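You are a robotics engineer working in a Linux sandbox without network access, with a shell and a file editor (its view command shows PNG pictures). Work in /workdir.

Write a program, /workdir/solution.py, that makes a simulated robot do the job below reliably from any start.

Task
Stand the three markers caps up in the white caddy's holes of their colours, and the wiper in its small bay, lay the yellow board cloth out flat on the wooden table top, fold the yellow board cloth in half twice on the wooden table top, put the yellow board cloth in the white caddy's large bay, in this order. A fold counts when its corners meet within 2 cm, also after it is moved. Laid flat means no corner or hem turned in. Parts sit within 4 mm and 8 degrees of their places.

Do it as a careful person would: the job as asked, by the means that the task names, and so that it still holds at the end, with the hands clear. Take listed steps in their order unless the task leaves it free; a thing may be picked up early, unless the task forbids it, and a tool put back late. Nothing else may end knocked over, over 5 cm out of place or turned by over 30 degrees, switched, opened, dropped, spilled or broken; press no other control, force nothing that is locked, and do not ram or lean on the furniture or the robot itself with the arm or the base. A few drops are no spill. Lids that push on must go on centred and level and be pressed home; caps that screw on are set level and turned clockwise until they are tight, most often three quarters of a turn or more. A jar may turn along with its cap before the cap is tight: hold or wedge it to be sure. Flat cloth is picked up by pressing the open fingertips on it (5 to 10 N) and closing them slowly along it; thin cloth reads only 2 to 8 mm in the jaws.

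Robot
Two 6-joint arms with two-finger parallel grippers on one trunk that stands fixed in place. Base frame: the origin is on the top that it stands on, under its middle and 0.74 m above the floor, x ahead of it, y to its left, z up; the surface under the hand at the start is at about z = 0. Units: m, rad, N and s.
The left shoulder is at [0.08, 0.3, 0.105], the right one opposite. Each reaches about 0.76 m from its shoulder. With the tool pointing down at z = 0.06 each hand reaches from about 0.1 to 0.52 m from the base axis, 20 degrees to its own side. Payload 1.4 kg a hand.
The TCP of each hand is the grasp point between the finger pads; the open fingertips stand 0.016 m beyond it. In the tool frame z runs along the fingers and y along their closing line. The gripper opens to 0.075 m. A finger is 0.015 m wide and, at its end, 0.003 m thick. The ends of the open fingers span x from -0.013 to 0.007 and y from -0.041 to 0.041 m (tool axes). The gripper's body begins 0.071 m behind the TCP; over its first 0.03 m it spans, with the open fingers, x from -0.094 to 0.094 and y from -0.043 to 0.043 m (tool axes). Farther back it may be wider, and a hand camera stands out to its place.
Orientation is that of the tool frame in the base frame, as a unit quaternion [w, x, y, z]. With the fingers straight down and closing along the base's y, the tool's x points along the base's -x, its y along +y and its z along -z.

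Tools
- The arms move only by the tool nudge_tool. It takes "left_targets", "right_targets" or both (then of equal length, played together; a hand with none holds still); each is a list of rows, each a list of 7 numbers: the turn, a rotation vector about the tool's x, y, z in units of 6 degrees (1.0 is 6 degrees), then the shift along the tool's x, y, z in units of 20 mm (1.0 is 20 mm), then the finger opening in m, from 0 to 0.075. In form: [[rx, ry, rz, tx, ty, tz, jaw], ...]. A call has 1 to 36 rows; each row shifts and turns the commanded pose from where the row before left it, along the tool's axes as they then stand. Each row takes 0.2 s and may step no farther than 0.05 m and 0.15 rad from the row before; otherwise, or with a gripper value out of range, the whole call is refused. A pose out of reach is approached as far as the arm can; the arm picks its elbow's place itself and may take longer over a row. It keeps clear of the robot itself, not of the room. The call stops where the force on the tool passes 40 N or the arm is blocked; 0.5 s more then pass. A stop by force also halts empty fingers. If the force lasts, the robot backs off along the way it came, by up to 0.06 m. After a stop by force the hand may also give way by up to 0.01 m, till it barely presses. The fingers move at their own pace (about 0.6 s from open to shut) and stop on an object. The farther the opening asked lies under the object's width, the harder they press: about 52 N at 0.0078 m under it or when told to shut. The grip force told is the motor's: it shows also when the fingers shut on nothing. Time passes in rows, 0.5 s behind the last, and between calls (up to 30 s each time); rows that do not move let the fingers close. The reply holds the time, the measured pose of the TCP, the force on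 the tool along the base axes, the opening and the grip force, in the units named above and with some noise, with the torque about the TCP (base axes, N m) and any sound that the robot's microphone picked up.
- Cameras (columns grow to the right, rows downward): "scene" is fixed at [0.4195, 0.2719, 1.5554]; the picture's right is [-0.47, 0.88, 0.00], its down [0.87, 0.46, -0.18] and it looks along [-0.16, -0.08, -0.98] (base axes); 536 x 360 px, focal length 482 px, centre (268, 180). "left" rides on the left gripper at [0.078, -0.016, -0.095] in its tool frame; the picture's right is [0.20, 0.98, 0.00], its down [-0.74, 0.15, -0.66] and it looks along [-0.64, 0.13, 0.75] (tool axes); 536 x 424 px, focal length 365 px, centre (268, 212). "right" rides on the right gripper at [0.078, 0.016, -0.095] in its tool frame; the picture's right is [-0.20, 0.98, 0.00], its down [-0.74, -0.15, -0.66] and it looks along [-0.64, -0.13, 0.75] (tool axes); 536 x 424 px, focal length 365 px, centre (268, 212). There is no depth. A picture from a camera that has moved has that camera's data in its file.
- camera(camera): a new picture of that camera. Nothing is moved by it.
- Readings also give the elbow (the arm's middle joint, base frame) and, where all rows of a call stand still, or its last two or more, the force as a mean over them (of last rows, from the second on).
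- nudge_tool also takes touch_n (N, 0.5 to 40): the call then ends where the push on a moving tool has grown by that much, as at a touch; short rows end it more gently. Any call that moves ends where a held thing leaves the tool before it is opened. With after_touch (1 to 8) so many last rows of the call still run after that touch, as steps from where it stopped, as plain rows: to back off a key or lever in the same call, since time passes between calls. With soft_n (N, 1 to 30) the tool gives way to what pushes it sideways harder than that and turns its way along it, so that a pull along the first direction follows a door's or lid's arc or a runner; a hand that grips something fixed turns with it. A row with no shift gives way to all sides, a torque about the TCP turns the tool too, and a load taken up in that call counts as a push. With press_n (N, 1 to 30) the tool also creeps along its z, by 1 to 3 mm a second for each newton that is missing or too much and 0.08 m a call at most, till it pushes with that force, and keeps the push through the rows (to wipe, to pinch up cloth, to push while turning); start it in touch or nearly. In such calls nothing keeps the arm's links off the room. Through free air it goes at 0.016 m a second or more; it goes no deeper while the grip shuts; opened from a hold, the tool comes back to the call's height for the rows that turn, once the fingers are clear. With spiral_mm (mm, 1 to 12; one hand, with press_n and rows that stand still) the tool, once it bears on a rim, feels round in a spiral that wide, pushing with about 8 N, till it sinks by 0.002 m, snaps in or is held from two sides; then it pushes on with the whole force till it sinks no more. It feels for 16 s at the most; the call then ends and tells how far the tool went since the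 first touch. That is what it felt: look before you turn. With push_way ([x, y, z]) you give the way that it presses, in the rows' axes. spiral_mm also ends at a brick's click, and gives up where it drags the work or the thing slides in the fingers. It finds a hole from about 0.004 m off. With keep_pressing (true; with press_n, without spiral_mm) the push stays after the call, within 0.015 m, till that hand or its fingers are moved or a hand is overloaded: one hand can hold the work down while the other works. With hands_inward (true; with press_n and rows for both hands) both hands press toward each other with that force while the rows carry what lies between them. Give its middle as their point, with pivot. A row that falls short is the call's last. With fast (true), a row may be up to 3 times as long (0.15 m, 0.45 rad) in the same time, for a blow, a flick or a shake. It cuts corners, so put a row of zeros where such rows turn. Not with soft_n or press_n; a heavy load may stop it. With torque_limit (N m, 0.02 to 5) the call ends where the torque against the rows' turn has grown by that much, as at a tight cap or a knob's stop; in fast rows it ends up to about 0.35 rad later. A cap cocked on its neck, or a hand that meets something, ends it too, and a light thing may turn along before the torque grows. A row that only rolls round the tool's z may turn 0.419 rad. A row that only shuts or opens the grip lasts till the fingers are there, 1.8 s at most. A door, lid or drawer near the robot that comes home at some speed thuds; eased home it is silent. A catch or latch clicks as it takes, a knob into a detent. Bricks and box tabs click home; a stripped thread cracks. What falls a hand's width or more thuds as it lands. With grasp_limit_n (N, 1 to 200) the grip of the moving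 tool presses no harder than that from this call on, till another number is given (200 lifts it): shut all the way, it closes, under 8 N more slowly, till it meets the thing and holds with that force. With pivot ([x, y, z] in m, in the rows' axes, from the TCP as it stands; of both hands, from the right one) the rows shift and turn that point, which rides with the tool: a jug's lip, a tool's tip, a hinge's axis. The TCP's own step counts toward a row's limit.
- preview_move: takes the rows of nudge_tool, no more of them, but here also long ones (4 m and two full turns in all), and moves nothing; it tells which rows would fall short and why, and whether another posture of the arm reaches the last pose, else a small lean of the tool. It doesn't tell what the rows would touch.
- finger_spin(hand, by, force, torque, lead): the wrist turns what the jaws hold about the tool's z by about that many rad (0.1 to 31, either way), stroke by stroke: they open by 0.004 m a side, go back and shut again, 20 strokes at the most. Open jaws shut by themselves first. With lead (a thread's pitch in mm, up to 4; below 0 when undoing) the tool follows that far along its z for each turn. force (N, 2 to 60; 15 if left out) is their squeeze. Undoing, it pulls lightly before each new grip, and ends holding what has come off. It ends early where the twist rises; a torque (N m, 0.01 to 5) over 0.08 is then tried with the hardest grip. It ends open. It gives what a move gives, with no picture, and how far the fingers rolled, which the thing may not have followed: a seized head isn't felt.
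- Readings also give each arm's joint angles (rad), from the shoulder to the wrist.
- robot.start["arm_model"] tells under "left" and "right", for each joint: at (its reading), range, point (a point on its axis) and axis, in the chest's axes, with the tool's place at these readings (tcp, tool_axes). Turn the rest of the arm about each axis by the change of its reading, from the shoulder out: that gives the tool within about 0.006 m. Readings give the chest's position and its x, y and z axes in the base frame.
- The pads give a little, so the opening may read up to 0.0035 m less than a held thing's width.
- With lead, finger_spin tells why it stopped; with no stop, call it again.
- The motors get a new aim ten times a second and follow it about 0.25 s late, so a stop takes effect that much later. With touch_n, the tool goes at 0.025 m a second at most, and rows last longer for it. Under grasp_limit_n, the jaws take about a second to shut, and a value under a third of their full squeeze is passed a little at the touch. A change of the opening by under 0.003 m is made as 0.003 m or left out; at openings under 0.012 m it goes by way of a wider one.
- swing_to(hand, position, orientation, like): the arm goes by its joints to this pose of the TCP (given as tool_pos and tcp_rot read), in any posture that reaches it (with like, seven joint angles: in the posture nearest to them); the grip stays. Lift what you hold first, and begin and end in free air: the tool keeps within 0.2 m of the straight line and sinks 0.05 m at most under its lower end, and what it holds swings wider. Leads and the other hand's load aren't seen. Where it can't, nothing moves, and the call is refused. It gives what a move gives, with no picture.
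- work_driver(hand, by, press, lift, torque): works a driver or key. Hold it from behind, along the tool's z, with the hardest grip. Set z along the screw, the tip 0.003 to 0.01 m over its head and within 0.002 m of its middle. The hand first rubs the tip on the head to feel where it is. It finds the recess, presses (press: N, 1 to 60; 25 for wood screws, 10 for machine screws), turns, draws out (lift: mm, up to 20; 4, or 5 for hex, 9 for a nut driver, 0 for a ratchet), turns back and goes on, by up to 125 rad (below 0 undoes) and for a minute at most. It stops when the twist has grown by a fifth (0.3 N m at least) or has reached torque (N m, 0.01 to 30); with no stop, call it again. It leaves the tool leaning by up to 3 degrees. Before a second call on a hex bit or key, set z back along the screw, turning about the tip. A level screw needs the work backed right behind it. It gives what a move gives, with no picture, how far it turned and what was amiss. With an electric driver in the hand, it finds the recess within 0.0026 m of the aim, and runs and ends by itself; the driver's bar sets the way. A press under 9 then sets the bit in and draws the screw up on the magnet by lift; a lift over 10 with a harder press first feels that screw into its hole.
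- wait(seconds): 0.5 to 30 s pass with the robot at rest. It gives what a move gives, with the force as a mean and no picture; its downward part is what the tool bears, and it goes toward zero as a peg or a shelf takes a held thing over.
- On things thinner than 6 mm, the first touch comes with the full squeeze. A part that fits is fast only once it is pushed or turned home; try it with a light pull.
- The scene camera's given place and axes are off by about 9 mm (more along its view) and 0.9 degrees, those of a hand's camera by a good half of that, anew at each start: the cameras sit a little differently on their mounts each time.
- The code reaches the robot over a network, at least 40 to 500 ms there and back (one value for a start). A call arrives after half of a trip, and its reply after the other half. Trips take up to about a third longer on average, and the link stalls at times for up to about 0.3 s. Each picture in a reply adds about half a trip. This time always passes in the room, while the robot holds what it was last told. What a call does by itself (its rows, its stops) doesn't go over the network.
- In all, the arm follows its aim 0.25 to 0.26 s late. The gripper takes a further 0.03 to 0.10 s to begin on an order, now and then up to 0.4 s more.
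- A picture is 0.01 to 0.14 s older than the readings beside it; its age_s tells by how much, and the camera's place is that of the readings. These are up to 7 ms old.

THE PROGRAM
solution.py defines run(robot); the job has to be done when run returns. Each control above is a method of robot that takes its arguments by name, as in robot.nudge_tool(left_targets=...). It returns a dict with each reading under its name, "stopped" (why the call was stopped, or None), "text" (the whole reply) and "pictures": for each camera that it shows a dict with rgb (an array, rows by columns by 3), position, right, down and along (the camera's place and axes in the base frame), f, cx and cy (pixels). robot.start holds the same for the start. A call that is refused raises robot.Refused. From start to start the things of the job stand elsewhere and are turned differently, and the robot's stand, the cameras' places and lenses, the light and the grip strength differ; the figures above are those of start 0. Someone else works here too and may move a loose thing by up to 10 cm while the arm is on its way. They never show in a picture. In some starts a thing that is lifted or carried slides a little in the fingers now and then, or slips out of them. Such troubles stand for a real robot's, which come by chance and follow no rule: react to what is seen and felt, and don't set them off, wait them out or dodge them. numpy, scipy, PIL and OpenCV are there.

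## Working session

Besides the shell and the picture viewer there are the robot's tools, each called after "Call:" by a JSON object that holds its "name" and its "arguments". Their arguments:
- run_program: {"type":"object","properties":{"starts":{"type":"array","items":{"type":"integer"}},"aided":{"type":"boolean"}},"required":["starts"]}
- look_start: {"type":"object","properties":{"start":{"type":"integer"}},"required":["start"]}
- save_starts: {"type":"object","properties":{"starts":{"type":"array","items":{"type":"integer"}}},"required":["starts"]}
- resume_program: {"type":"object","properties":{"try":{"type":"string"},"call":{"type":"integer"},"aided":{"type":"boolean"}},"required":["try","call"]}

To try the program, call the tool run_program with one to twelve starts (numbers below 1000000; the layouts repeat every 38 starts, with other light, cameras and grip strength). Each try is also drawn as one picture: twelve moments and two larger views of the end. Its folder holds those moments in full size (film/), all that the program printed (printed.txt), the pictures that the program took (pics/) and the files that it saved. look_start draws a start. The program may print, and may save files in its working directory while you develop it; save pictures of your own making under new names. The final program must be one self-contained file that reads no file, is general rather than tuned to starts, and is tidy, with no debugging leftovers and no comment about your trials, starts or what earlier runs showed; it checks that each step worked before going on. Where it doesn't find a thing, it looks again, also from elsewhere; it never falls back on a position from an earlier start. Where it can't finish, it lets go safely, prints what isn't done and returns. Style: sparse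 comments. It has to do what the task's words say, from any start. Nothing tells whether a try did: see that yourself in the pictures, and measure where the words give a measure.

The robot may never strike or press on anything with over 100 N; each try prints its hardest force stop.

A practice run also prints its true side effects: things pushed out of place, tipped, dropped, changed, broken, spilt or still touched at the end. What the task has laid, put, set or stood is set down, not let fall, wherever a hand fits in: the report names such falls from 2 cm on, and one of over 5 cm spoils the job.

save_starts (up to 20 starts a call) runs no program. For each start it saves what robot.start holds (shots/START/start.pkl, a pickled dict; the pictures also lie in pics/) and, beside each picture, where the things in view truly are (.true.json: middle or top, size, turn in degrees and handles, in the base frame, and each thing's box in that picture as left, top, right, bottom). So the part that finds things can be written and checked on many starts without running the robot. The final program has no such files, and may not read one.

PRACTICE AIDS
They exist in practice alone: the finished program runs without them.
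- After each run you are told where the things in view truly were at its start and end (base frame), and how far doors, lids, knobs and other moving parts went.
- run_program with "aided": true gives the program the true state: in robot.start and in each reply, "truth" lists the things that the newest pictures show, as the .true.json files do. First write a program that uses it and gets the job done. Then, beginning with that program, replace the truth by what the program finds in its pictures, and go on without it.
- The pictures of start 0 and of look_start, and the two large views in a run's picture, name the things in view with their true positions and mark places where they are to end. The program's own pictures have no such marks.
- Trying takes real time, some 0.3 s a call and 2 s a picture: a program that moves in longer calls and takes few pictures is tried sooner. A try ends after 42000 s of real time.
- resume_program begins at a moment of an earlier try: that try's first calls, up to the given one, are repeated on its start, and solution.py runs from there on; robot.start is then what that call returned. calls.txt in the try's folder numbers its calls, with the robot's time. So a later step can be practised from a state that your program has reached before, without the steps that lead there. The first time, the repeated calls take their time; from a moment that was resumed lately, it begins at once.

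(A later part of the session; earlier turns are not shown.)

```bash
cd /workdir; cat dev/src/j_cloth.py
```

```text
AHEAD, LEFT = heading(0), heading(np.pi / 2)
HEM_INSET, HEM_LEAN = 0.045, rad(17)
PASSES = 150


def square_at(middle, depth=CLOTH_SIDE, width=CLOTH_SIDE):
    return [middle + AHEAD * x * depth / 2 + LEFT * y * width / 2 for x, y in ((-1, 1), (-1, -1), (1, -1), (1, 1))]


class Cloth:
    """Spreads, folds and stows the cloth."""

    def __init__(self, bench):
        self.bench, self.body, self.hands = bench, bench.body, Hands(bench)
        self.left, self.right = bench.left, bench.right
        self.spot, self.table_edge, self.looks, self.shares = None, None, [], []
        self.folds, self.is_smooth, self.smoothings, self.slides, self.setbacks = 0, False, 0, 0, 0
        self.sides = cycle(rad([0, -50, 40]))

    def find_spot(self):
        """Picks the free place, before both arms and at the table's far edge, where the cloth is to lie."""
        views = self.hands.look_at({self.left: np.array([0.42, 0.2, 0]), self.right: np.array([0.3, -0.06, 0])})
        bare, ranges = top_view(views, ["wood", "yellow"], 0.0)
        blocked = cv2.morphologyEx(np.uint8((bare < 0.5) & (ranges < 2)), cv2.MORPH_OPEN, np.ones((5, 5), np.uint8)) > 0
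        beyond = np.where(blocked & (TABLE.x > 0.35), TABLE.x, 0.5).min(1)
        self.table_edge = float(np.median(beyond[np.abs(TABLE.y[:, 0] - 0.15) < 0.1]))
        x = self.table_edge - 0.017 - CLOTH_SIDE / 2
        clutter = TABLE.y[blocked & (np.abs(TABLE.x - x) < CLOTH_SIDE / 2) & (TABLE.y < 0.02)]
        self.spot = np.array([x, max(0.1, clutter.max(initial=-1) + 0.012 + CLOTH_SIDE / 2), 0])

    def lay(self, span, turning, aside=0.0, draw=0.025):
        """Lets the cloth hang from both hands and draws it over the table's edge onto its spot; from higher up, it comes nearer."""
        hands, left, right, (x, y, _) = self.hands, self.left, self.right, self.spot + aside * LEFT
        start, line = (tips_of(left) + tips_of(right)) / 2, bearing(tips_of(left) - tips_of(right))
        yaws = {arm: yaw_of(arm) + (np.pi / 2 - line) * (arm in turning) for arm in (left, right)}
        out, near = self.table_edge + 0.055, x - CLOTH_SIDE / 2 + 0.018
        span = max(span, 0.175)
        lean = HEM_LEAN + 3.5 * max(0.205 - span, 0)

        def abreast(*middles):
            return {arm: [(middle + sign * LEFT * span / 2, yaws[arm], toward(-sign * LEFT, lean)) for middle in middles]
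                    for arm, sign in ((left, 1), (right, -1))}

        halfway = heading((line + np.pi / 2) / 2) * span / 2
        lifts = {arm: [(at_height(start + sign * halfway, 0.16), yaw_of(arm), toward(-sign * unit(halfway), lean))]
                 for arm, sign in ((left, 1), (right, -1))}
        hands.carry({arm: lifts[arm] + route for arm, route in abreast((0.42, y, 0.34), (out, y, 0.34)).items()}, 0.2)
        hands.carry(abreast((out, y, 0.17), (near + max(0.055 - draw, 0), y, draw), (near, y, 0.012)), 0.2)
        hands.let_go([left, right], 0.034, -0.008 * AHEAD)

    def hindrance(self, points):
        """How far each point is from where the left hand can easily take cloth: in reach, off the caddy's walls and the markers."""
        reach, local = np.linalg.norm(points - self.left.base, axis=1), apply(inverse(self.bench.caddy), points)[:, :2]
        room = np.maximum(BAY_HALF - np.abs(local - LARGE_BAY[:2]).max(1), (np.abs(local) - CADDY_HALF).max(1))
        flaws = [0.17 - reach, reach - 0.42, points[:, 0] - self.table_edge + 0.03, 5 * (0.045 - room)]
        flaws += [0.17 - np.linalg.norm(points[:, :2] - post[:2], axis=1) for post in self.body.posts]
        return np.maximum(flaws, 0).sum(0)

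    def take_hold(self, outline, quad):
        """Takes loose cloth by its outline, on another side each time, and folded cloth by its top layer."""
        if self.folds or distance(outline.points.mean(0), self.bay()) < 0.12:
            depths = cv2.distanceTransform(outline.mask, cv2.DIST_L2, 3) * TABLE.step
            points = np.stack([TABLE.x, TABLE.y, 0 * TABLE.x], 2)[depths > 0.7 * min(depths.max(), 0.04)]
            offsets = np.linalg.norm(points - quad.on_side(1, 0.047) - 0.03 * quad.inward[1], axis=1)
            self.hands.pluck(self.left, at_height(points[np.argmin(offsets + 2 * self.hindrance(points))], 0.008))
        else:
            points = outline.points
            best = int(np.argmax(points @ heading(next(self.sides))))
            steps = np.abs(wrap(np.arange(len(points)) - best - 40 * (outline.share > 0.45), len(points)))
            index = int(np.argmin(steps * TABLE.step + 10 * self.hindrance(points)))
            self.hands.scoop({self.left: Grasp(points[index], outline.inward(index), 0.028, tilt=rad(3.5))})

    def unfurl(self, outline, quad):
        """Hung from any point, the cloth ends in a corner; hung from both of them, in a corner next to that one."""
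        hands, left, right, (x, y, _) = self.hands, self.left, self.right, self.spot
        self.body.park(right)
        try:
            self.take_hold(outline, quad)
        finally:
            self.folds, self.shares = 0, []
        top = self.spot + [0.025, 0, 0.6]
        hands.carry({left: [(at_height(tips_of(left), 0.25), yaw_of(left), UPRIGHT), (top, bearing(top - left.base), UPRIGHT)]}, 0.22)
        hands.catch(right, tips_of(left))
        reach, out = heading(rad(80)) * min(distance(tips_of(left), tips_of(right)) - 0.03, 0.3) / 2, self.table_edge + 0.07
        for middles in ([(x + 0.1, y + 0.07, 0.34), (out, y + 0.06, 0.32)], [(out, y + 0.06, 0.16), (x - 0.11, y + 0.08, 0.03)]):
            hands.carry({left: [(middle + reach, 0.0, UPRIGHT) for middle in middles],
                         right: [(middle - reach, rad(80), toward(heading(1.2), rad(25))) for middle in middles]}, 0.2)
        hands.let_go([left])
        third = hands.find_tip(left, np.cross(unit(reach), UP), np.array([x + 0.08, y + 0.04, 0]))
        hem = max(third.edges, key=lambda edge: edge @ (tips_of(right) - third.tip))
        hands.scoop({left: Grasp(third.tip + 0.04 * hem, unit(third.inward - hem * (third.inward @ hem)))})
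        self.lay(min(distance(tips_of(left), tips_of(right)) + 0.01, CLOTH_SIDE - 0.07), [left], 0.015, 0.09)

    def hem_grasps(self, quad, side, *how):
        """Both hands on the near or the far hem, away from its corners so that these stay flat."""
        return {arm: Grasp(quad.on_side(side, sign * HEM_INSET), quad.inward[side], *how, yaw=bearing(sign * quad.along[side]), lean=HEM_LEAN)
                for arm, sign in ((self.left, 1 - side), (self.right, side - 1))}

    def spread(self, outline, quad):
        """Lays the cloth anew from its better hem or, if it is bunched or that doesn't help, from scratch."""
        flaws = {side: abs(quad.lengths[side] - CLOTH_SIDE) + quad.dents[side] + 0.01 * (side == 0) for side in (0, 2)}
        sides = [side for side in sorted(flaws, key=flaws.get) if flaws[side] < 0.08
                 and all(0.168 < grasp.point[0] < self.table_edge - 0.012 for grasp in self.hem_grasps(quad, side).values())]
        needed, self.is_smooth = min(self.shares[-1] + 0.03, 0.9) if self.shares else 0.52, False
        if sides and not self.folds and quad.share > needed and self.setbacks < 3 and len(self.shares) < 6:
            side = sides[self.setbacks % len(sides)]
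            self.hands.scoop(self.hem_grasps(quad, side))
            span = max(distance(tips_of(self.left), tips_of(self.right)), min(quad.lengths[side], CLOTH_SIDE) - 2 * HEM_INSET)
            self.lay(span, [self.left, self.right])
            self.shares.append(quad.share)
        else:
            self.unfurl(outline, quad)

    def stretch(self, corners, way, z, pulls=None):
        """Pats down the corners of a hem, pulls it along if asked, and strokes it out to them. Each arm has a corner and the way out to it."""
        self.hands.pat({arm: (corner - 0.011 * (out + way), unit(out + way)) for arm, (corner, out) in corners.items()}, z)
        self.hands.touch({arm: (corner - 0.06 * out - 0.014 * way, way) for arm, (corner, out) in corners.items()}, z)
        self.hands.stroke({arm: [pulls[arm] if pulls else STILL, 0.058 * out] for arm, (_, out) in corners.items()})

    def smooth(self, quad):
        """Pulls the open cloth square onto its spot and smooths its near hem."""
        grasps, skew = self.hem_grasps(quad, 0), bearing(quad.inward[0] - quad.inward[2])
        self.is_smooth, self.smoothings = True, self.smoothings + 1
        self.left.jaw = self.right.jaw = 0.004
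        self.body.travel({arm: first_in_reach(arm, grasp.poses(arm), 0.04) @ BACKED for arm, grasp in grasps.items()})
        points = np.array([grasp.point for grasp in grasps.values()])
        pulls = self.spot + (points - quad.corners.mean(0)) @ rot(skew * UP) - points
        pulls[:, 0] = np.maximum(pulls[:, 0] - max(pulls[:, 0].max(), 0), np.minimum(0.178 - points[:, 0], 0))
        pulls[:, 1] = np.clip(pulls[:, 1].mean(), -0.015, 0.015)
        self.stretch({self.left: (quad.corners[0], -quad.along[0]), self.right: (quad.corners[1], quad.along[0])},
                     -quad.inward[0], 0.002, dict(zip(grasps, pulls)))

    def fold_over(self, quad, side, grasps, z, peak, overhang):
        """Lays this side on the opposite one. The hem comes to lie beyond the fingertips, which stop short by that.
        Returns the way that it went and, for each arm, the corner and the way out to it."""
        hands, way, along = self.hands, unit(quad.inward[side] - quad.inward[side - 2]), -quad.along[side - 2]
        hands.scoop(grasps, z)
        insets = {arm: (grasp.point - quad.corners[side + (arm is self.right)]) @ quad.along[side] for arm, grasp in grasps.items()}
        outs = {arm: -along * np.sign(inset) for arm, inset in insets.items()}
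        corners = {arm: quad.corners[side - 1 - (arm is self.right)] for arm in grasps}
        yaws = {arm: yaw_of(arm) for arm in grasps}

        def swing(*places):
            ends = {arm: corners[arm] + along * insets[arm] - way * overhang[0] - outs[arm] * overhang[1] for arm in grasps}
            hands.carry({arm: [(grasp.point + (ends[arm] - grasp.point) * share + min(height, peak) * UP, yaws[arm], toward(-outs[arm], grasp.lean))
                               for share, height in places] for arm, grasp in grasps.items()}, 0.13)

        swing((0.12, 0.04), (0.25, 0.072), (0.5, 0.1), (0.72, 0.078))
        if len(grasps) == 1 and Outline([hands.look()], z).cover(quad, side, 0.055) > 0.08:
            swing((0.5, 0.1), (0.27, 0.07), (0.1, 0.03), (0.06, 0.011))
            hands.let_go(list(grasps), aside=-0.012 * way)
            raise Setback("a layer was left behind")
        for places in ([(0.95, 0.033), (1.0, 0.011)], [(1.0, 0.011)]):
            corners = {arm: hands.sight(arm, corners[arm], way, outs[arm], z) for arm in grasps}
            swing(*places)
        hands.let_go(list(grasps), aside=0.012 * way)
        return {arm: (corners[arm], outs[arm]) for arm in grasps}, way

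    def fold_once(self, quad):
        """Lays the near half on the far half."""
        corners, way = self.fold_over(quad, 0, self.hem_grasps(quad, 0, 0.016, 0.009), 0.002, 0.08, (0.015, 0))
        self.folds, self.smoothings, self.looks = 1, 0, list(quad.corners[2:] - 0.08 * AHEAD)
        self.stretch(corners, way, 0.004)

    def fold_again(self, strip):
        """Lays the left half on the right half."""
        self.body.park(self.right)
        grasp = Grasp(strip.on_side(3, 0.068), strip.inward[3], 0.023, tilt=rad(4.7))
        corners, way = self.fold_over(strip, 3, {self.left: grasp}, 0.004, 0.04, (0.004, 0.003))
        self.folds, self.slides, self.looks = 2, 0, [strip.corners[2] - 0.07 * AHEAD + 0.04 * LEFT]
        for inset, approach in ((HEM_INSET, 0), (0.011, 1)):
            self.hands.pat({arm: (corner - inset * out - 0.011 * way, unit(way + approach * out)) for arm, (corner, out) in corners.items()}, 0.008)

    def stow(self, packet):
        """Draws the folded cloth by its spine over the rim and into the bay."""
        hands, arm = self.hands, self.left
        self.body.park(self.right)
        self.bench.caddy_in(self.bench.look_over(arm, apply(self.bench.caddy, LARGE_BAY), back=0.13))
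        bay, across = self.bay() - 0.004 * AHEAD, self.bench.caddy[:3, 1]
        hands.shovel(arm, packet.on_side(3, packet.lengths[3] / 2), packet.inward[3], 0.006)
        way = across * np.sign(across[1])
        yaw = yaw_of(arm) + wrap(bearing(way) - bearing(-packet.inward[3]))
        first = (at_height(tips_of(arm), 0.045) - 0.02 * packet.inward[3], yaw_of(arm), UPRIGHT)
        hands.carry({arm: [first] + [(bay + way * s + z * UP, yaw, UPRIGHT) for s, z in ((-0.25, 0.04), (-0.13, 0.06), (-0.03, 0.06))]})
        hands.carry({arm: [(bay + way * s + z * UP, yaw, UPRIGHT) for s, z in ((0.016, 0.04), (0.038, 0.018))]}, 0.08)
        hands.let_go([arm], 0.03)
        self.looks = [bay]

    def slide(self, middle):
        """Draws the folded cloth to the middle of the bay under one fingertip, which shifts no layer."""
        arm, step = self.left, self.bay() + 0.003 * (LEFT - AHEAD) - middle
        self.slides, self.looks, arm.jaw = self.slides + 1, [self.bay()], 0.004
        self.body.travel({arm: arm.within_reach(pointing(middle + 0.075 * UP, bearing(middle - arm.base)), margin=0.1)})
        self.hands.touch({arm: (middle, STILL)}, 0.012)
        self.hands.stroke({arm: [step + 0.003 * unit(step)]})

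    def bay(self):
        return at_height(apply(self.bench.caddy, LARGE_BAY), 0)

    def room_in_bay(self, points):
        return BAY_HALF - np.abs(apply(inverse(self.bench.caddy), points) - LARGE_BAY)[..., :2].max()

    def corners_meet(self, arm, quad, corner, limit, turns=(0,)):
        """Whether close looks, from these sides, show the layers' corners within the limit of each other."""
        point, inward = at_height(quad.corners[corner], 0.006), unit(quad.inward[corner] + quad.inward[corner - 1])
        return all(corner_spread(self.hands.peer(arm, point, rot(rad(turn) * UP) @ inward), point, inward, 0.0035 * self.folds) < limit
                   for turn in turns)

    def set_down(self):
        """Draws whatever is still held onto the table and takes the hands off it."""
        arms = [self.left, self.right]
        high = [arm for arm in arms if arm.jaw == 0 and tips_of(arm)[2] > 0.07]
        with suppress(Setback):
            if len(high) == 1:
                self.body.park(self.right if self.left in high else self.left)
        if high:
            middle = np.mean([tips_of(arm) for arm in high], 0)
            places = {arm: self.spot + 0.8 * at_height(tips_of(arm) - middle, 0) for arm in high}
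            ends = {arm: np.array([max(place[0] - 0.1, 0.21), place[1], 0.04]) for arm, place in places.items()}
            try:
                self.hands.carry({arm: [(point, yaw_of(arm), UPRIGHT) for point in (at_height(places[arm], middle[2]), ends[arm])] for arm in high})
            except Setback:
                with suppress(Setback):
                    self.body.travel({arm: arm.within_reach(pointing(end + TIP * UP, bearing(end - arm.base))) for arm, end in ends.items()}, 0.15)
        with suppress(Setback):
            self.hands.let_go(arms)

    def put_away(self):
        self.find_spot()
        for _ in range(PASSES):
            try:
                if self.advance():
                    return
                self.setbacks = 0
            except Setback:
                self.setbacks += 1
                self.set_down()
        raise Failed("the cloth could not be folded and put away")

    def advance(self):
        """Measures the cloth and takes the step that its shape calls for. A bad fold is undone. True once the job is done."""
        looks, self.looks = self.looks, square_at(self.spot - 0.03 * AHEAD, 0.23, 0.26)
        outline = self.hands.measure(looks, (0.002, 0.004, 0.008)[self.folds], -0.1 if self.folds else 0.08)
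        quad, middle, folds = outline.quad(AHEAD), outline.points.mean(0), self.folds * (self.setbacks < 3)
        is_stowed = folds == 2 and outline.share > 0.18 and self.room_in_bay(outline.points) > -0.008
        is_in_sight = is_stowed and self.room_in_bay(quad.corners[2]) > 0.012
        if is_in_sight and self.corners_meet(self.left, quad, 2, 0.017, (-12, 12)):
            return True
        if folds == 2 and not is_in_sight and self.room_in_bay(middle) > 0.045 and self.slides < 3:
            self.slide(middle)
        elif folds == 2 and middle[1] < 0.23 and self.is_packet(quad):
            self.stow(quad)
        elif folds and self.is_strip(quad):
            self.fold_again(quad)
        elif self.is_smooth and self.is_flat(quad) and self.is_handy(quad):
            self.fold_once(quad)
        elif not self.is_smooth and self.is_open(quad) and self.is_handy(quad):
            self.smooth(quad)
        else:
            self.spread(outline, quad)
        return False

    def is_packet(self, quad):
        return quad.measures(CLOTH_SIDE / 2, CLOTH_SIDE / 2, 0.025, 0.022) and self.corners_meet(self.right, quad, 2, 0.02)

    def is_strip(self, quad):
        return (quad.measures(CLOTH_SIDE / 2, CLOTH_SIDE, 0.018, 0.022)
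                and self.corners_meet(self.left, quad, 3, 0.015) and self.corners_meet(self.right, quad, 2, 0.015))

    def is_open(self, quad):
        return quad.measures(CLOTH_SIDE, CLOTH_SIDE, 0.045, 0.03) and quad.share > 0.92

    def is_flat(self, quad):
        """The demands ease a little once the cloth has been smoothed several times in vain."""
        ease = min(1 + 0.08 * max(self.smoothings - 3, 0), 1.5)
        return (quad.measures(CLOTH_SIDE - 0.003, CLOTH_SIDE - 0.003, 0.012 * ease, 0.011 * ease) and quad.share > 0.92
                and quad.blunts.max() < 0.0105 * ease and quad.skews.max() < rad(3.5) * ease)

    def is_handy(self, quad):
        xs = quad.corners[:, 0]
        return np.abs(quad.corners - square_at(self.spot)).max() < 0.065 and xs.min() > 0.166 and xs.max() < self.table_edge + 0.012
```

```bash
cd /workdir; cat dev/exp_f1.py; cat dev/exp_s8.py; cat dev/exp_r1.py
```

```text
PEEK = False
def snap(c, arm, tag):
    v = c.bench.look(arm); C = corners(c.bench)
    if C is None: c.bench.look(); C = corners(c.bench)
    say(tag, v.n, 'tips', mm(tips_of(arm)), 'w%.1f' % (arm.width * 1000), None if C is None else mm(C - C0[0]))
C0 = [0]
def blade(point, way, jaw, tilt=rad(68)):
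    axes = rot(toward(way, tilt)) @ pointing(UP, bearing(way) + np.pi / 2)[:3, :3]
    return with_tips_at(point + axes[:, 1] * np.sign(axes[2, 1]) * jaw / 2, axes)
def slip_under(c, arm, stops, jaw, V):
    body = c.body; arm.jaw = jaw
    poses = [blade(p, w, jaw, rad(V['tilt'])) for p, w in stops]
    body.go(arm, shifted(poses[0], 0.03 * UP)); body.go(arm, shifted(poses[0], 0.002 * UP), speed=0.05)
    press = dict(press_n=2, push_way=downward(poses[:1]))
    body.grip({arm: jaw}, 2, **press); snap(c, arm, 'down')
    for a, b in zip(poses, poses[1:]):
        n = int(max(distance(a[:3, 3], b[:3, 3]) / 0.0055, np.linalg.norm(rotvec(a[:3, :3].T @ b[:3, :3])) / 0.07)) + 1
        start = arm.read_pose
        body.play({arm: [start @ inverse(a) @ blend(a, b, min(k / n, 1)) for k in range(1, n + 2)]}, **press); snap(c, arm, 'slid')
    body.play({arm: [shifted(arm.read_pose, -0.0012 * k * UP) for k in range(1, 5)]}, [0.75, 0.5, 0.25, 0]); body.grip({arm: 0.0}); snap(c, arm, 'shut')
def swing_fold(c, strip, V):
    arm, hands = c.left, c.hands; c.body.park(c.right)
    across, inward = strip.inward[0], strip.inward[3]; slant = rot(rad(V['slant']) * UP) @ inward
    g = Grasp(strip.on_side(3, -0.03), inward, 0.03, 0.012, yaw=bearing(inward) + np.pi / 2); hands.hover({arm: g}, 0.004)
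    o = Outline([hands.look(arm)], 0.004); spine = o.edge(strip.on_side(0, 0.025), across); say('spine', spine is not None and mm(spine - strip.on_side(0, 0.025)), 'end', mm(g.point - strip.on_side(3, -0.03)))
    if spine is None: spine = strip.on_side(0, 0.025)
    corner = spine + inward * ((g.point - spine) @ inward)
    entry = corner + V['entry'] * inward; inside = entry + slant * V['first']
    end = corner + V['depth'] * inward + across * V['along']
    slip_under(c, arm, [(entry - 0.02 * slant, slant), (inside, slant), (end, inward)], V['jaw'], V)
    if not holds_cloth(arm): return
    way, out = unit(strip.inward[3] - strip.inward[1]), across; held = at_height(tips_of(arm), 0) + inward * ((g.point - tips_of(arm)) @ inward)
    target = strip.corners[2]; inset = (strip.corners[3] - held) @ out; yaw = yaw_of(arm)
    def swing(*places):
        e = target - out * inset - way * V['over'] - out * V['side']
        hands.carry({arm: [(held + (e - held) * s + h * UP, yaw, toward(way, rad(t))) for s, h, t in places]}, 0.13)
    swing((0.1, 0.035, 45), (0.2, V['peak'], 10), (0.3, V['peak'], 0), (0.72, V['peak'], 0)); snap(c, arm, 'over')
    for places in ([(0.95, 0.033, 0), (1.0, 0.011, 0)], [(1.0, 0.011, 0)]):
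        target = hands.sight(arm, target, way, out, 0.004); swing(*places)
    snap(c, arm, 'landed'); hands.let_go([arm], aside=0.012 * way); snap(c, arm, 'free')
    if V['pat']:
        for ins, app in ((HEM_INSET, 0), (0.011, 1)): hands.pat({arm: (target - ins * out - 0.011 * way, unit(way + app * out))}, 0.008)
def hang_fold(c, strip, V):
    arm, hands = c.right, c.hands; c.body.park(c.left)
    across, way = strip.inward[0], -strip.inward[3]
    g = Grasp(strip.on_side(0, strip.lengths[0] / 2 + V['off']), across, 0.03, 0.012, yaw=bearing(across) + np.pi / 2); hands.hover({arm: g}, 0.004)
    slip_under(c, arm, [(g.point - 0.012 * across, across), (g.point + V['depth'] * across, across)], V['jaw'], V)
    if not holds_cloth(arm): return
    p = at_height(tips_of(arm), 0)
    def go(*stops, speed=0.1): c.body.go(arm, *[blade(p + way * s + z * UP, across, 0, rad(t)) for s, z, t in stops], speed=speed)
    go((0, 0.05, 75), (0, 0.1, V['top'])); snap(c, arm, 'half')
    go((0, 0.155, V['top'])); snap(c, arm, 'up'); c.hands.look_at({c.left: p + 0.12 * way + 0.08 * across}) if V['side_view'] else 0; c.body.park(c.left)
    go((-0.11, 0.155, V['top']), (-0.10, 0.14, V['top']), (-0.04, 0.08, V['top']), (0.02, 0.03, 75), (0.04, 0.014, 68)); snap(c, arm, 'landed')
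    c.body.grip({arm: 0.012}); c.body.go(arm, shifted(arm.pose, -0.055 * across + 0.003 * UP), speed=0.06); snap(c, arm, 'free')
    c.hands.carry({arm: [(at_height(tips_of(arm), 0.06), yaw_of(arm), tilt_of(arm)), (at_height(tips_of(arm), 0.09), yaw_of(arm), UPRIGHT)]})
def experiment(robot):
    V = dict(run='080_start114', call=303, how='swing', tilt=68, jaw=0.036, slant=45, entry=0.01, first=0.028, depth=0.024, along=0.075, over=0.018, side=0.0, peak=0.045, pat=0,
             off=0.007, top=85, side_view=0); V.update(variant())
    cloth, args = resume(robot, V['run'], V['call']); cloth.bench.look(); C0[0] = corners(cloth.bench); say('corners', mm(C0[0]))
    (swing_fold if V['how'] == 'swing' else hang_fold)(cloth, args[0], V)
    q = cloth.hands.measure([args[0].corners[2] - 0.07 * AHEAD + 0.04 * LEFT], 0.008, -0.1).quad(AHEAD); C = corners(cloth.bench)
    say('RESULT', mm(C - C[C[:, 2].argmin()]), 'max', mm(max(distance(a, b) for a, b in combinations(C, 2))), mm(q.lengths))
def outer(robot):
    try: experiment(robot)
    finally: print(*OUT, sep='\n')
run = guarded(outer)
PEEK = False; BEGAN = time.time(); CAP = 85 * 60
try: VAR = variant()
except Exception: VAR = dict(over=4)
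_fold_over = Cloth.fold_over
Cloth.fold_over = lambda s, q, side, g, z, peak, over: _fold_over(s, q, side, g, z, peak, over if side == 0 else (VAR['over'] / 1000, over[1]))
_advance = Cloth.advance
def advance(self):
    age = time.time() - BEGAN
    if age > CAP - 360 and LAST[0] not in ('smooth', 'fold_once', 'fold_again', 'stow', 'slide') or age > CAP + 360: raise Failed('time')
    return _advance(self)
Cloth.advance = advance
run = guarded(run)
def experiment(robot):
    V = dict(run='075_start102', call=315, folds=2, passes=3, force=None); V.update(variant())
    cloth, args = resume(robot, V['run'], V['call']); cloth.folds = V['folds']; cloth.looks = [args[0].corners.mean(0)]
    if V['force'] == 'stow': Cloth.is_packet = lambda s, q: (s.corners_meet(s.right, q, 2, .02), True)[1]
    if V['force'] == 'undo': Cloth.is_packet = lambda s, q: False
    for k in range(V['passes']):
        try:
            if cloth.advance(): say('DONE'); break
            say('did', LAST[0], COUNT['call'])
        except Setback as e: say('setback', e); cloth.setbacks += 1; cloth.set_down()
    o = cloth.hands.measure(cloth.looks); say('share %.2f' % o.share)
def outer(robot):
    try: experiment(robot)
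    finally: print(*OUT, sep='\n')
run = guarded(outer)
```

```bash
cd /workdir; cat dev/src/a_base.py dev/src/b_motion.py; cat dev/src/h_outline.py; cat dev/src/k_main.py
```

```text
"""Tidies markers, a wiper and a board cloth into a caddy with a two-armed robot."""
from contextlib import suppress
from copy import copy
from functools import partial
from itertools import cycle, product

import cv2
import numpy as np
from scipy import ndimage
from scipy.optimize import least_squares
from scipy.spatial.transform import Rotation

UP = np.array([0.0, 0.0, 1.0])
DOWN = np.diag([-1.0, 1.0, -1.0])
JOINTS = [0, 1, 3, 4, 5, 6]
ELBOW = np.eye(6)[2]
JAW_OPEN = 0.075
TIP = 0.016
rad = np.radians


class Failed(Exception):
    """A step could not be done."""


class Setback(Failed):
    """Something went amiss that another try may mend."""


def rot(vector):
    return cv2.Rodrigues(np.array(vector, float))[0]


def rotvec(matrix):
    return Rotation.from_matrix(matrix).as_rotvec()


def nearest_rotation(matrix):
    u, _, v = np.linalg.svd(matrix)
    return u @ v


def unit(vector):
    return np.asarray(vector, float) / (np.linalg.norm(vector) + 1e-12)


def distance(a, b):
    return float(np.linalg.norm(np.subtract(a, b)))


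def wrap(angle, period=2 * np.pi):
    return (angle + period / 2) % period - period / 2


def bearing(vector):
    return float(np.arctan2(vector[1], vector[0]))


def heading(angle):
    return np.array([np.cos(angle), np.sin(angle), 0.0])


def at_height(point, z):
    return np.array([point[0], point[1], z], float)


def crossing(lines):
    """The point nearest to these lines, each a point and a way, and how far they miss it."""
    planes, start = [np.eye(3) - np.outer(way, way) for _, way in lines], lines[-1][0]
    pull = sum(plane @ (point - start) for plane, (point, _) in zip(planes, lines))
    nearest = start + np.linalg.lstsq(sum(planes), pull, rcond=1e-6)[0]
    return nearest, max(np.linalg.norm(plane @ (nearest - point)) for plane, (point, _) in zip(planes, lines))


def frame(position, axes):
    pose = np.eye(4)
    pose[:3, :3], pose[:3, 3] = axes, position
    return pose


def flat_frame(x, y, yaw, z=0.0):
    return frame([x, y, z], rot(yaw * UP))


def twist(vector):
    return frame(vector[3:6], rot(vector[:3]))


def inverse(pose):
    return frame(-pose[:3, :3].T @ pose[:3, 3], pose[:3, :3].T)


def apply(pose, points):
    return np.asarray(points, float) @ pose[:3, :3].T + pose[:3, 3]


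def shifted(pose, shift):
    return frame(pose[:3, 3] + shift, pose[:3, :3])


def blend(a, b, share):
    turn = rotvec(a[:3, :3].T @ b[:3, :3])
    return frame(a[:3, 3] + share * (b[:3, 3] - a[:3, 3]), a[:3, :3] @ rot(share * turn))


def pointing(position, yaw, lean=0.0):
    """Tool pose with the fingers down, leaning forward along yaw; the jaws close across yaw."""
    return frame(position, rot(yaw * UP) @ rot([0, -lean, 0]) @ DOWN)


class Camera:
    def __init__(self, pose, picture):
        self.pose, self.f = pose, picture["f"]
        self.centre = np.array([picture["cx"], picture["cy"]]) - 0.5
        self.position = pose[:3, 3]

    def project(self, points):
        local = (np.asarray(points, float) - self.position) @ self.pose[:3, :3]
        return local[..., :2] / np.maximum(local[..., 2:], 1e-3) * self.f + self.centre

    def rays(self, pixels):
        flat = (np.asarray(pixels, float) - self.centre) / self.f
        return np.concatenate([flat, np.ones_like(flat[..., :1])], -1) @ self.pose[:3, :3].T

    def on_plane(self, pixels, z):
        rays = self.rays(pixels)
        return self.position + rays * (z - self.position[2]) / np.minimum(rays[..., 2:], -1e-3)


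def given_pose(picture):
    axes = np.array([picture["right"], picture["down"], picture["along"]]).T
    return frame(picture["position"], nearest_rotation(axes))


class Arm:
    """Kinematics of one arm. Its offsets (six of the joints, three of the base) and its camera mount get calibrated."""

    def __init__(self, side, start):
        model, chest = start["arm_model"][side], np.array(start["chest position"])
        self.side = side
        self.at = np.array(model["at"])[JOINTS]
        self.limits = np.array(model["range"])[JOINTS]
        self.points = np.array(model["point"])[JOINTS] + chest
        self.axes = np.array([unit(a) for a in np.array(model["axis"])[JOINTS]])
        self.home = frame(model["tcp"] + chest, nearest_rotation(np.array(model["tool_axes"]).T))
        self.base = at_height(self.points[0], 0.0)
        self.offsets = np.zeros(9)
        self.jaw = start[side + "_width"]
        self.load = np.zeros((0, 3))
        self.read(start)
        self.given_mount = inverse(self.read_pose) @ given_pose(start["pictures"][side])
        self.mount = self.given_mount

    def read(self, reply):
        w, x, y, z = reply[self.side + "_tcp_rot"]
        self.read_pose = frame(reply[self.side + "_tool_pos"], Rotation.from_quat([x, y, z, w]).as_matrix())
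        self.joints = np.array(reply[self.side + "_joint angles"])[JOINTS]
        self.width, self.squeeze = reply[self.side + "_width"], reply[self.side + "_grasp_force"]

    def links(self, joints, offsets):
        pose, points, axes = frame(offsets[6:], np.eye(3)), [], []
        for point, axis, angle in zip(self.points, self.axes, joints + offsets[:6] - self.at):
            points.append(apply(pose, point))
            axes.append(pose[:3, :3] @ axis)
            turn = rot(axis * angle)
            pose = pose @ frame(point - turn @ point, turn)
        return pose @ self.home, np.array(points), np.array(axes)

    def forward(self, joints):
        """The tool's pose as it is read at these joint readings."""
        return self.links(joints, np.zeros(9))[0]

    def true_pose(self, joints):
        return self.links(joints, self.offsets)[0]

    def skeleton(self, joints):
        """Points along the links, the hand and its camera."""
        pose, points, _ = self.links(joints, self.offsets)
        bends = np.r_[points, apply(pose, [[0, 0, -0.1], [0.1, 0, -0.11], [0, 0, -0.09], [0, 0, -0.02]])]
        return np.concatenate([np.linspace(a, b, int(distance(a, b) / 0.025) + 2) for a, b in zip(bends, bends[1:])])

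    def correction(self, joints, offsets=None):
        return self.links(joints, self.offsets if offsets is None else offsets)[0] @ inverse(self.forward(joints))

    @property
    def pose(self):
        return self.correction(self.joints) @ self.read_pose

    @property
    def position(self):
        return self.pose[:3, 3]

    def solve(self, goal, seed=None, margin=0.02):
        """Joint readings that put the true tool at the goal, or None."""
        if seed is None:
            toward = bearing(goal[:3, 3] - self.base) * self.axes[0, 2]
            seed = [toward, 0.5, 1.4, 1.2, 1.57, 0.0]
        lowest, highest = self.limits[:, 0] + margin + 3 * max(margin, 0) * ELBOW, self.limits[:, 1] - margin
        joints, sizes = seed + ELBOW * max(0.3 - seed[2], 0), [np.inf] * 4
        for _ in range(40):
            pose, points, axes = self.links(joints, self.offsets)
            error = np.r_[goal[:3, 3] - pose[:3, 3], 0.3 * rotvec(goal[:3, :3] @ pose[:3, :3].T)]
            sizes.append(np.linalg.norm(error))
            if sizes[-1] < 1e-4:
                return joints
            if sizes[-1] > 0.9 * sizes[-5]:
                break
            jacobian = np.c_[np.cross(axes, pose[:3, 3] - points), 0.3 * axes].T
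            step = np.linalg.solve(jacobian.T @ jacobian + 2e-5 * np.eye(6), jacobian.T @ error)
            step *= min(1.0, 0.5 / np.abs(step).max())
            joints = np.clip(joints + step, lowest, highest)
        return None

    def within_reach(self, goal, seed=None, margin=0.05):
        """The goal, leaning away from the arm's base (or back) by as little as it takes to reach it."""
        across = np.cross(unit(at_height(goal[:3, 3], 0.0) - self.base), UP)
        for lean in rad([0, 4, 8, 12, 16, 20, -8, 25, 30, -16, 36, 42, 50, 60, 70]):
            pose = frame(goal[:3, 3], rot(across * lean) @ goal[:3, :3])
            if self.solve(pose, seed, margin) is not None:
                return pose
        raise Setback(f"the {self.side} hand cannot reach {np.round(goal[:3, 3], 2)}")

    def trace(self, poses, joints):
        """Joint readings along straight lines through the poses."""
        route, count = [], 4 if len(poses) < 5 else 1
        for a, b in zip(poses, poses[1:]):
            for k in range(count):
                joints = self.solve(blend(a, b, (k + 1) / count), joints, margin=-0.03)
                if joints is None:
                    raise Setback(f"the {self.side} hand cannot reach {np.round(b[:3, 3], 2)}")
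                route.append(joints)
        return route


CLUTTER_TOP, ARM_GAP = 0.095, 0.125
PARK = {"left": rad(45), "right": rad(5)}
HAND_POINTS = np.array([(x, y * side, z) for side in (-1, 1) for x, y, z in (
    (0, 0.04, TIP), (-0.094, 0.043, -0.071), (0.1, 0.043, -0.071), (0.11, 0.03, -0.11), (-0.04, 0.04, -0.18))])


def as_rows(poses, jaws):
    steps = [inverse(a) @ b for a, b in zip(poses, poses[1:])]
    return [np.r_[rotvec(step[:3, :3]) / rad(6), step[:3, 3] / 0.02, min(jaw, JAW_OPEN)].tolist() for step, jaw in zip(steps, jaws)]


class Body:
    """Moves the arms through true poses and keeps their readings."""

    def __init__(self, robot):
        self.robot = robot
        self.left, self.right = Arm("left", robot.start), Arm("right", robot.start)
        self.reply = robot.start
        self.posts = []

    def call(self, tool, **arguments):
        reply = getattr(self.robot, tool)(**arguments)
        if "clock" in reply:
            self.reply = reply
            self.left.read(reply)
            self.right.read(reply)
        return reply

    def play(self, paths, openings=None, **options):
        """Runs paths of read poses, one row a pose. Returns why it stopped early, or None."""
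        rows = {}
        for arm, path in paths.items():
            jaws = [arm.jaw] * len(path) if openings is None else arm.jaw * np.array(openings)
            rows[arm.side + "_targets"], arm.jaw = as_rows([arm.read_pose] + path, jaws), jaws[-1]
        for first in range(0, len(next(iter(rows.values()))), 36):
            stopped = self.call("nudge_tool", **{k: v[first:first + 36] for k, v in rows.items()}, **options)["stopped"]
            if stopped:
                return stopped
        return None

    def follow(self, routes, speed, spin=0.66, **options):
        """Runs equally long lists of joint readings together, in rows that start and end softly."""
        curves = {arm: [arm.read_pose] + [arm.forward(joints) for joints in route] for arm, route in routes.items()}
        cost = np.max([[max(distance(a[:3, 3], b[:3, 3]) / speed, np.linalg.norm(rotvec(a[:3, :3].T @ b[:3, :3])) / spin, 1e-6)
                        for a, b in zip(curve, curve[1:])] for curve in curves.values()], 0)
        times = np.r_[0, np.cumsum(cost)]
        count = int(np.ceil(times[-1] / 0.2))
        weights = np.ones(count + 1 if count > 1 else 1)
        weights[[0, -1]] = 0.5
        marks = np.interp(np.cumsum(weights) / weights.sum() * times[-1], times, np.arange(len(times)))
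        indices = np.minimum(marks.astype(int), len(cost) - 1)
        stopped = self.play({arm: [blend(curve[i], curve[i + 1], m - i) for i, m in zip(indices, marks)]
                             for arm, curve in curves.items()}, **options)
        if not stopped and max(distance(arm.read_pose[:3, 3], curve[-1][:3, 3]) for arm, curve in curves.items()) > 0.035:
            return "the arm fell short"
        return stopped

    def glide(self, routes, speed=0.15, **options):
        """Straight lines through the true poses of each arm's route."""
        return self.follow({arm: arm.trace([arm.pose] + route, arm.joints) for arm, route in routes.items()}, speed, **options)

    def go(self, arm, *route, speed=0.15, **options):
        return self.glide({arm: list(route)}, speed, **options)

    def allows(self, arm, route):
        """Whether the hand can follow the route, with room to spare toward its base."""
        route = [shifted(pose, 0.008 * unit(arm.base - at_height(pose[:3, 3], 0))) for pose in route]
        try:
            poses = [arm.forward(joints) for joints in arm.trace([arm.pose] + route, arm.joints)]
        except Setback:
            return False
        rows = as_rows([arm.read_pose] + poses, [arm.jaw] * len(poses))
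        return "short" not in self.robot.preview_move(**{arm.side + "_targets": rows})["text"]

    def miss(self, arm, goal):
        """How far, seen from above, the load or else the TCP is from where the goal would have it."""
        points = arm.load if len(arm.load) else np.zeros((1, 3))
        return np.linalg.norm((apply(arm.pose, points) - apply(goal, points))[:, :2], axis=1).max()

    def settle(self, arm, goal, tolerance=0.001, tries=4):
        """Friction holds each joint back, but by the same amount whenever it comes from the same side."""
        route = arm.trace([arm.pose, goal, shifted(goal, -0.01 * UP)], arm.joints)
        joints, side = route[3], np.sign(route[-1] - route[3])
        if np.abs(joints - arm.joints).max() > 0.06:
            self.follow({arm: route[:3] + [joints - 0.02 * side]}, 0.1)
        for _ in range(tries):
            self.play({arm: [arm.forward(joints - back * side) for back in (0.018, 0.018, 0.011, 0.005, 0)]})
            if self.miss(arm, goal) < tolerance and abs(arm.position[2] - goal[2, 3]) < 0.003:
                break

    def grip(self, jaws, rows=1, **options):
        for arm, jaw in jaws.items():
            arm.jaw = jaw
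        return self.play({arm: [arm.read_pose] * rows for arm in jaws}, **options)

    def gap(self, left, right):
        """The distance between the arms at these joint readings."""
        return np.linalg.norm(self.left.skeleton(left)[:, None] - self.right.skeleton(right), axis=2).min()

    def headroom(self, arm, joints):
        """How far the hand and its load are above whatever may stand on the table."""
        points = apply(arm.true_pose(joints), np.r_[HAND_POINTS, arm.load])
        tops = np.full(len(points), CLUTTER_TOP)
        for post in self.posts:
            tops = np.maximum(tops, post[2] + np.minimum(0.015, 0.15 - 1.4 * np.linalg.norm(points[:, :2] - post[:2], axis=1)))
        return float((points[:, 2] - tops).min())

    def over_posts(self, pose):
        """The pose, raised if the fingers would come near a standing marker."""
        return shifted(pose, 0.055 * UP * any(distance(pose[:2, 3], post[:2]) < 0.085 for post in self.posts))

    def rise(self, arm, joints):
        """Joint readings on the way straight up from these ones until the hand is clear."""
        route, start = [joints], arm.true_pose(joints)
        for height in np.arange(0.015, 0.2, 0.015):
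            if self.headroom(arm, route[-1]) > 0:
                break
            pose = arm.within_reach(shifted(start, UP * height), route[-1], margin=0.0)
            route.append(arm.solve(pose, route[-1], margin=0.0))
        return route

    def passage(self, arm, start, goal):
        """Joint readings that lead up from the start, over everything and down to the goal."""
        up, down = self.rise(arm, start), self.rise(arm, goal)[::-1]
        shares = np.linspace(0, 1, 21)[1:-1, None]
        for hump in np.arange(0, 0.8, 0.05):
            over = up[-1] + shares * (down[0] - up[-1]) - hump * np.sin(np.pi * shares) * np.eye(6)[1]
            if min(self.headroom(arm, joints) for joints in over) > -0.005:
                break
        return up[1:] + list(over) + down

    def rehearse(self, legs):
        """The routes for these goals in turn, and how near they bring the arms to each other."""
        now, plan, gaps = {arm: arm.joints for arm in (self.left, self.right)}, [], []
        for leg in legs:
            routes = {arm: self.passage(arm, now[arm], goal) for arm, goal in leg.items()}
            longest = max(map(len, routes.values()))
            plan.append({arm: route + route[-1:] * (longest - len(route)) for arm, route in routes.items()})
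            for k in range(longest):
                now.update({arm: route[k] for arm, route in plan[-1].items()})
                gaps.append(self.gap(*now.values()))
        return min(gaps), plan

    def parking(self, arm):
        return arm.solve(pointing(arm.base + 0.2 * heading(PARK[arm.side]) + 0.14 * UP, PARK[arm.side], 0.2))

    def travel(self, goals, speed=0.22):
        """Takes each arm to a pose or to joint readings, from free air to free air. An empty hand gives way."""
        goals = {arm: goal if np.ndim(goal) == 1 else arm.solve(goal) for arm, goal in goals.items()}
        if any(goal is None for goal in goals.values()):
            raise Setback("a place is out of reach")
        singly = [{arm: goal} for arm, goal in goals.items()]
        orders = [[goals]] + [singly, singly[::-1]] * (len(goals) > 1)
        orders += [[{arm: self.parking(arm)}] + sorted(singly, key=lambda leg: arm in leg)
                   for arm in (self.right, self.left) if arm.jaw > 0 and list(goals) != [arm]]
        for _ in range(3):
            plans = []
            for legs in orders:
                plans.append(self.rehearse(legs))
                if plans[-1][0] > min(ARM_GAP, self.gap(self.left.joints, self.right.joints) - 0.005):
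                    break
            stopped = None
            for routes in max(plans, key=lambda plan: plan[0])[1]:
                stopped = stopped or self.follow(routes, speed)
            if not stopped:
                return
        raise Setback(f"an arm was stopped on its way: {stopped}")

    def park(self, *arms):
        for arm in arms:
            arm.jaw = JAW_OPEN
        self.travel({arm: self.parking(arm) for arm in arms})


CLOTH_SIDE = 0.295
TABLE = Plan((-0.05, 0.65), (-0.3, 0.9), 0.002)


def top_view(views, colours, z):
    """How like the colours each cell of the table is, and how far off the nearest camera that saw it was."""
    total, weights = 0, 1e-9
    for view in views:
        eye = view.camera.position
        weight = (TABLE.draw(view, view.clear, z) > 0.99) / ((TABLE.x - eye[0]) ** 2 + (TABLE.y - eye[1]) ** 2 + eye[2] ** 2) ** 4
        total = total + weight * TABLE.draw(view, np.max([view.likeness(colour) for colour in colours], 0), z)
        weights = weights + weight
    return total / weights, np.float32(weights ** -0.125)


def line_strength(image):
    fine = image - cv2.GaussianBlur(image, (0, 0), 2.5)
    return np.max([np.hypot(*(cv2.filter2D(fine, -1, cv2.getGaborKernel((25, 25), 1.3, angle, 6, 0.3, phase)) for phase in (0, np.pi / 2)))
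                   for angle in rad(np.arange(0, 180, 15))], 0)


def corner_spread(view, corner, inward, thickness):
    """How far apart the corners of a stack of cloth are. Hems show as fine lines, which fence off the top layer."""
    steps = np.arange(-0.03, 0.062, 0.0005)
    cells = corner + steps[:, None, None] * (rot(rad(45) * UP) @ inward) + steps[:, None] * (rot(rad(-45) * UP) @ inward)
    pixels = view.camera.project(cells)
    clear = sample(view.clear, pixels) > 0.99
    cloth = ndimage.binary_opening(clear & (sample(view.likeness("yellow"), pixels) > 0.5))
    if cloth.mean() < 0.15:
        return np.inf
    strength = line_strength(sample(view.log[..., :2].mean(2), pixels))
    patches = ndimage.label(ndimage.binary_opening(clear & (strength < 2.6 * np.percentile(strength[cloth], 25)), iterations=3))[0]
    top = patches == np.bincount(patches[-45:, -45:].ravel(), minlength=2)[1:].argmax() + 1
    if np.sum(top & cloth) < 2000:
        return np.inf
    for _ in range(4):
        level = ndimage.maximum_filter(np.where(top, strength, 0), 3)
        top |= (level > 0) & (strength > level)
    patches = ndimage.label(cloth | top)[0]
    outer, upper = ([cells[mask][np.argmin(cells[mask] @ rot(turn * UP) @ inward)] for turn in rad([-fan, 0, fan])]
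                    for mask, fan in ((patches == patches[top][0], 28), (top, 20)))
    ray = corner - view.camera.position
    return max(distance(outer[0], outer[2]), *(distance(a + ray * thickness / ray[2], b) for a, b in product(upper, outer)))


class Corner:
    """A corner of the cloth's outline: its tip, the ways along its edges and into it, and where these edges would meet."""

    def __init__(self, tip, lines):
        self.tip, self.edges, self.apex = tip, [way for _, way in lines], crossing(lines)[0]
        self.inward = unit(sum(self.edges))
        self.is_square = abs(self.edges[0] @ self.edges[1]) < 0.35


class Outline:
    """The cloth's outline on the table, pieced together from views."""

    def __init__(self, views, z=0.002):
        yellow, ranges = top_view(views, ["yellow"], z)
        self.mask = cv2.morphologyEx(np.uint8(yellow > 0.5), cv2.MORPH_OPEN, np.ones((3, 3), np.uint8))
        contours = cv2.findContours(cv2.morphologyEx(self.mask, cv2.MORPH_CLOSE, np.ones((7, 7), np.uint8)),
                                    cv2.RETR_EXTERNAL, cv2.CHAIN_APPROX_NONE)[0]
        cells = max(contours, key=cv2.contourArea)[:, 0] if contours else np.zeros((1, 2), np.int32)
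        self.share = cv2.contourArea(cells) * (TABLE.step / CLOTH_SIDE) ** 2
        self.found = self.share > 0.015
        cells = ndimage.gaussian_filter1d(cells.astype(float), 1.0, axis=0, mode="wrap")
        closed = np.r_[cells, cells[:1]]
        lengths = np.r_[0, np.cumsum(np.linalg.norm(np.diff(closed, axis=0), axis=1))]
        cells = np.stack([np.interp(np.arange(0, lengths[-1] + 1e-6, 1.0), lengths, column) for column in closed.T], 1)
        self.points = np.c_[TABLE.to_table(cells), np.zeros(len(cells))]
        self.ranges = sample(cv2.dilate(ranges, np.ones((5, 5), np.uint8)), cells, 10.0)
        self.seen = self.ranges < 2

    def stretch(self, index, steps):
        return (index + steps) % len(self.points)

    def inward(self, index):
        behind, ahead = self.points[self.stretch(index, np.array([-12, 12]))]
        return unit(np.cross(ahead - behind, UP))

    def corner(self, index, steps=range(3, 20)):
        lines = []
        for sign in (-1, 1):
            points = self.points[self.stretch(index, sign * np.array(steps))]
            way = np.linalg.svd(points - points.mean(0), full_matrices=False)[2][0]
            lines.append((points.mean(0), way * np.sign(way @ (points[-1] - points[0]))))
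        return Corner(self.points[index], lines)

    def tip(self, way):
        """The corner that reaches farthest this way, or None if it is not in sight."""
        index = int(np.argmax(self.points @ way))
        return self.corner(index) if self.found and self.seen[self.stretch(index, np.arange(-4, 5))].all() else None

    def edge(self, near, inward, radius=0.03):
        """Where the outline crosses the line that runs inward through this point, or None."""
        offsets = self.points[self.seen] - at_height(near, 0)
        along = offsets[(np.abs(offsets @ np.cross(UP, inward)) < 0.012) & (np.abs(offsets @ inward) < radius)] @ inward
        return at_height(near, 0) + inward * np.median(along) if self.found and len(along) > 2 else None

    def cover(self, quad, side, width):
        """How much of the band along this side of the quad is covered."""
        ends = quad.corners[[side, side - 3]]
        band = np.zeros_like(self.mask)
        cv2.fillPoly(band, [np.int32(TABLE.to_cells(np.r_[ends, ends[::-1] + width * quad.inward[side]]))], 1)
        return np.sum(band * self.mask) / band.sum()

    def quad(self, ahead):
        """The four outermost corners, for sides that run about along and across this way."""
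        angle = rad(cv2.minAreaRect(np.float32(self.points[:, :2] * 1000))[2])
        ahead = heading(bearing(ahead) + wrap(angle - bearing(ahead), np.pi / 2))
        return Quad(self, [int(np.argmax(self.points @ (x * ahead + y * np.cross(UP, ahead))))
                           for x, y in ((-1, 1), (-1, -1), (1, -1), (1, 1))])


def cloth_middle(view):
    outline = Outline([view])
    return outline.points.mean(0) if outline.share > 0.06 else None


class Quad:
    """Corners: near left, near right, far right, far left. Side k runs from corner k to the next one."""

    def __init__(self, outline, indices):
        ends, self.share = [outline.corner(index, range(4, 25)) for index in indices], outline.share
        self.corners = np.array([end.apex if end.is_square and distance(end.apex, end.tip) < 0.015 else end.tip for end in ends])
        self.blunts = np.array([distance(outline.corner(index, range(12, 36)).apex, outline.points[index]) for index in indices])
        sides = np.roll(self.corners, -1, 0) - self.corners
        self.lengths = np.linalg.norm(sides, axis=1)
        self.along = sides / (self.lengths[:, None] + 1e-9)
        self.inward = np.cross(UP, self.along)
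        self.skews = np.abs(np.arcsin((self.along * np.roll(self.along, 1, 0)).sum(1).clip(-1, 1)))
        depths = np.abs(((outline.points[:, None] - self.corners) * self.inward).sum(2))
        self.dents = np.array([depths[depths.argmin(1) == k, k].max(initial=0) for k in range(4)])

    def on_side(self, k, inset):
        """The point of side k that is this far from its first corner or, below zero, from its second one."""
        return self.corners[(k + (inset < 0)) % 4] + self.along[k] * inset

    def measures(self, depth, width, slack, dent):
        """Whether it is a rectangle of this size."""
        return (np.abs(self.lengths - [width, depth, width, depth]).max() < slack and self.dents.max() < dent
                and self.skews.max() < rad(10))


def run(robot):
    bench = Bench(robot)
    parts, cloth = Parts(bench), Cloth(bench)
    steps = {"standing the markers in their holes": lambda: [parts.stand_marker(colour) for colour in bench.hole_colours[::-1]],
             "putting the wiper in its bay": parts.stow_wiper,
             "spreading, folding and stowing the cloth": cloth.put_away}
    try:
        bench.survey()
        for name in list(steps):
            steps[name]()
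            del steps[name]
    except (Failed, robot.Refused) as error:
        print(f"Stopped: {error}. Not done: {'; '.join(steps)}.")
        with suppress(Failed, robot.Refused):
            (parts.put_back if len(steps) > 1 else cloth.set_down)()
    with suppress(Failed, robot.Refused):
        bench.body.park(bench.left, bench.right)
```

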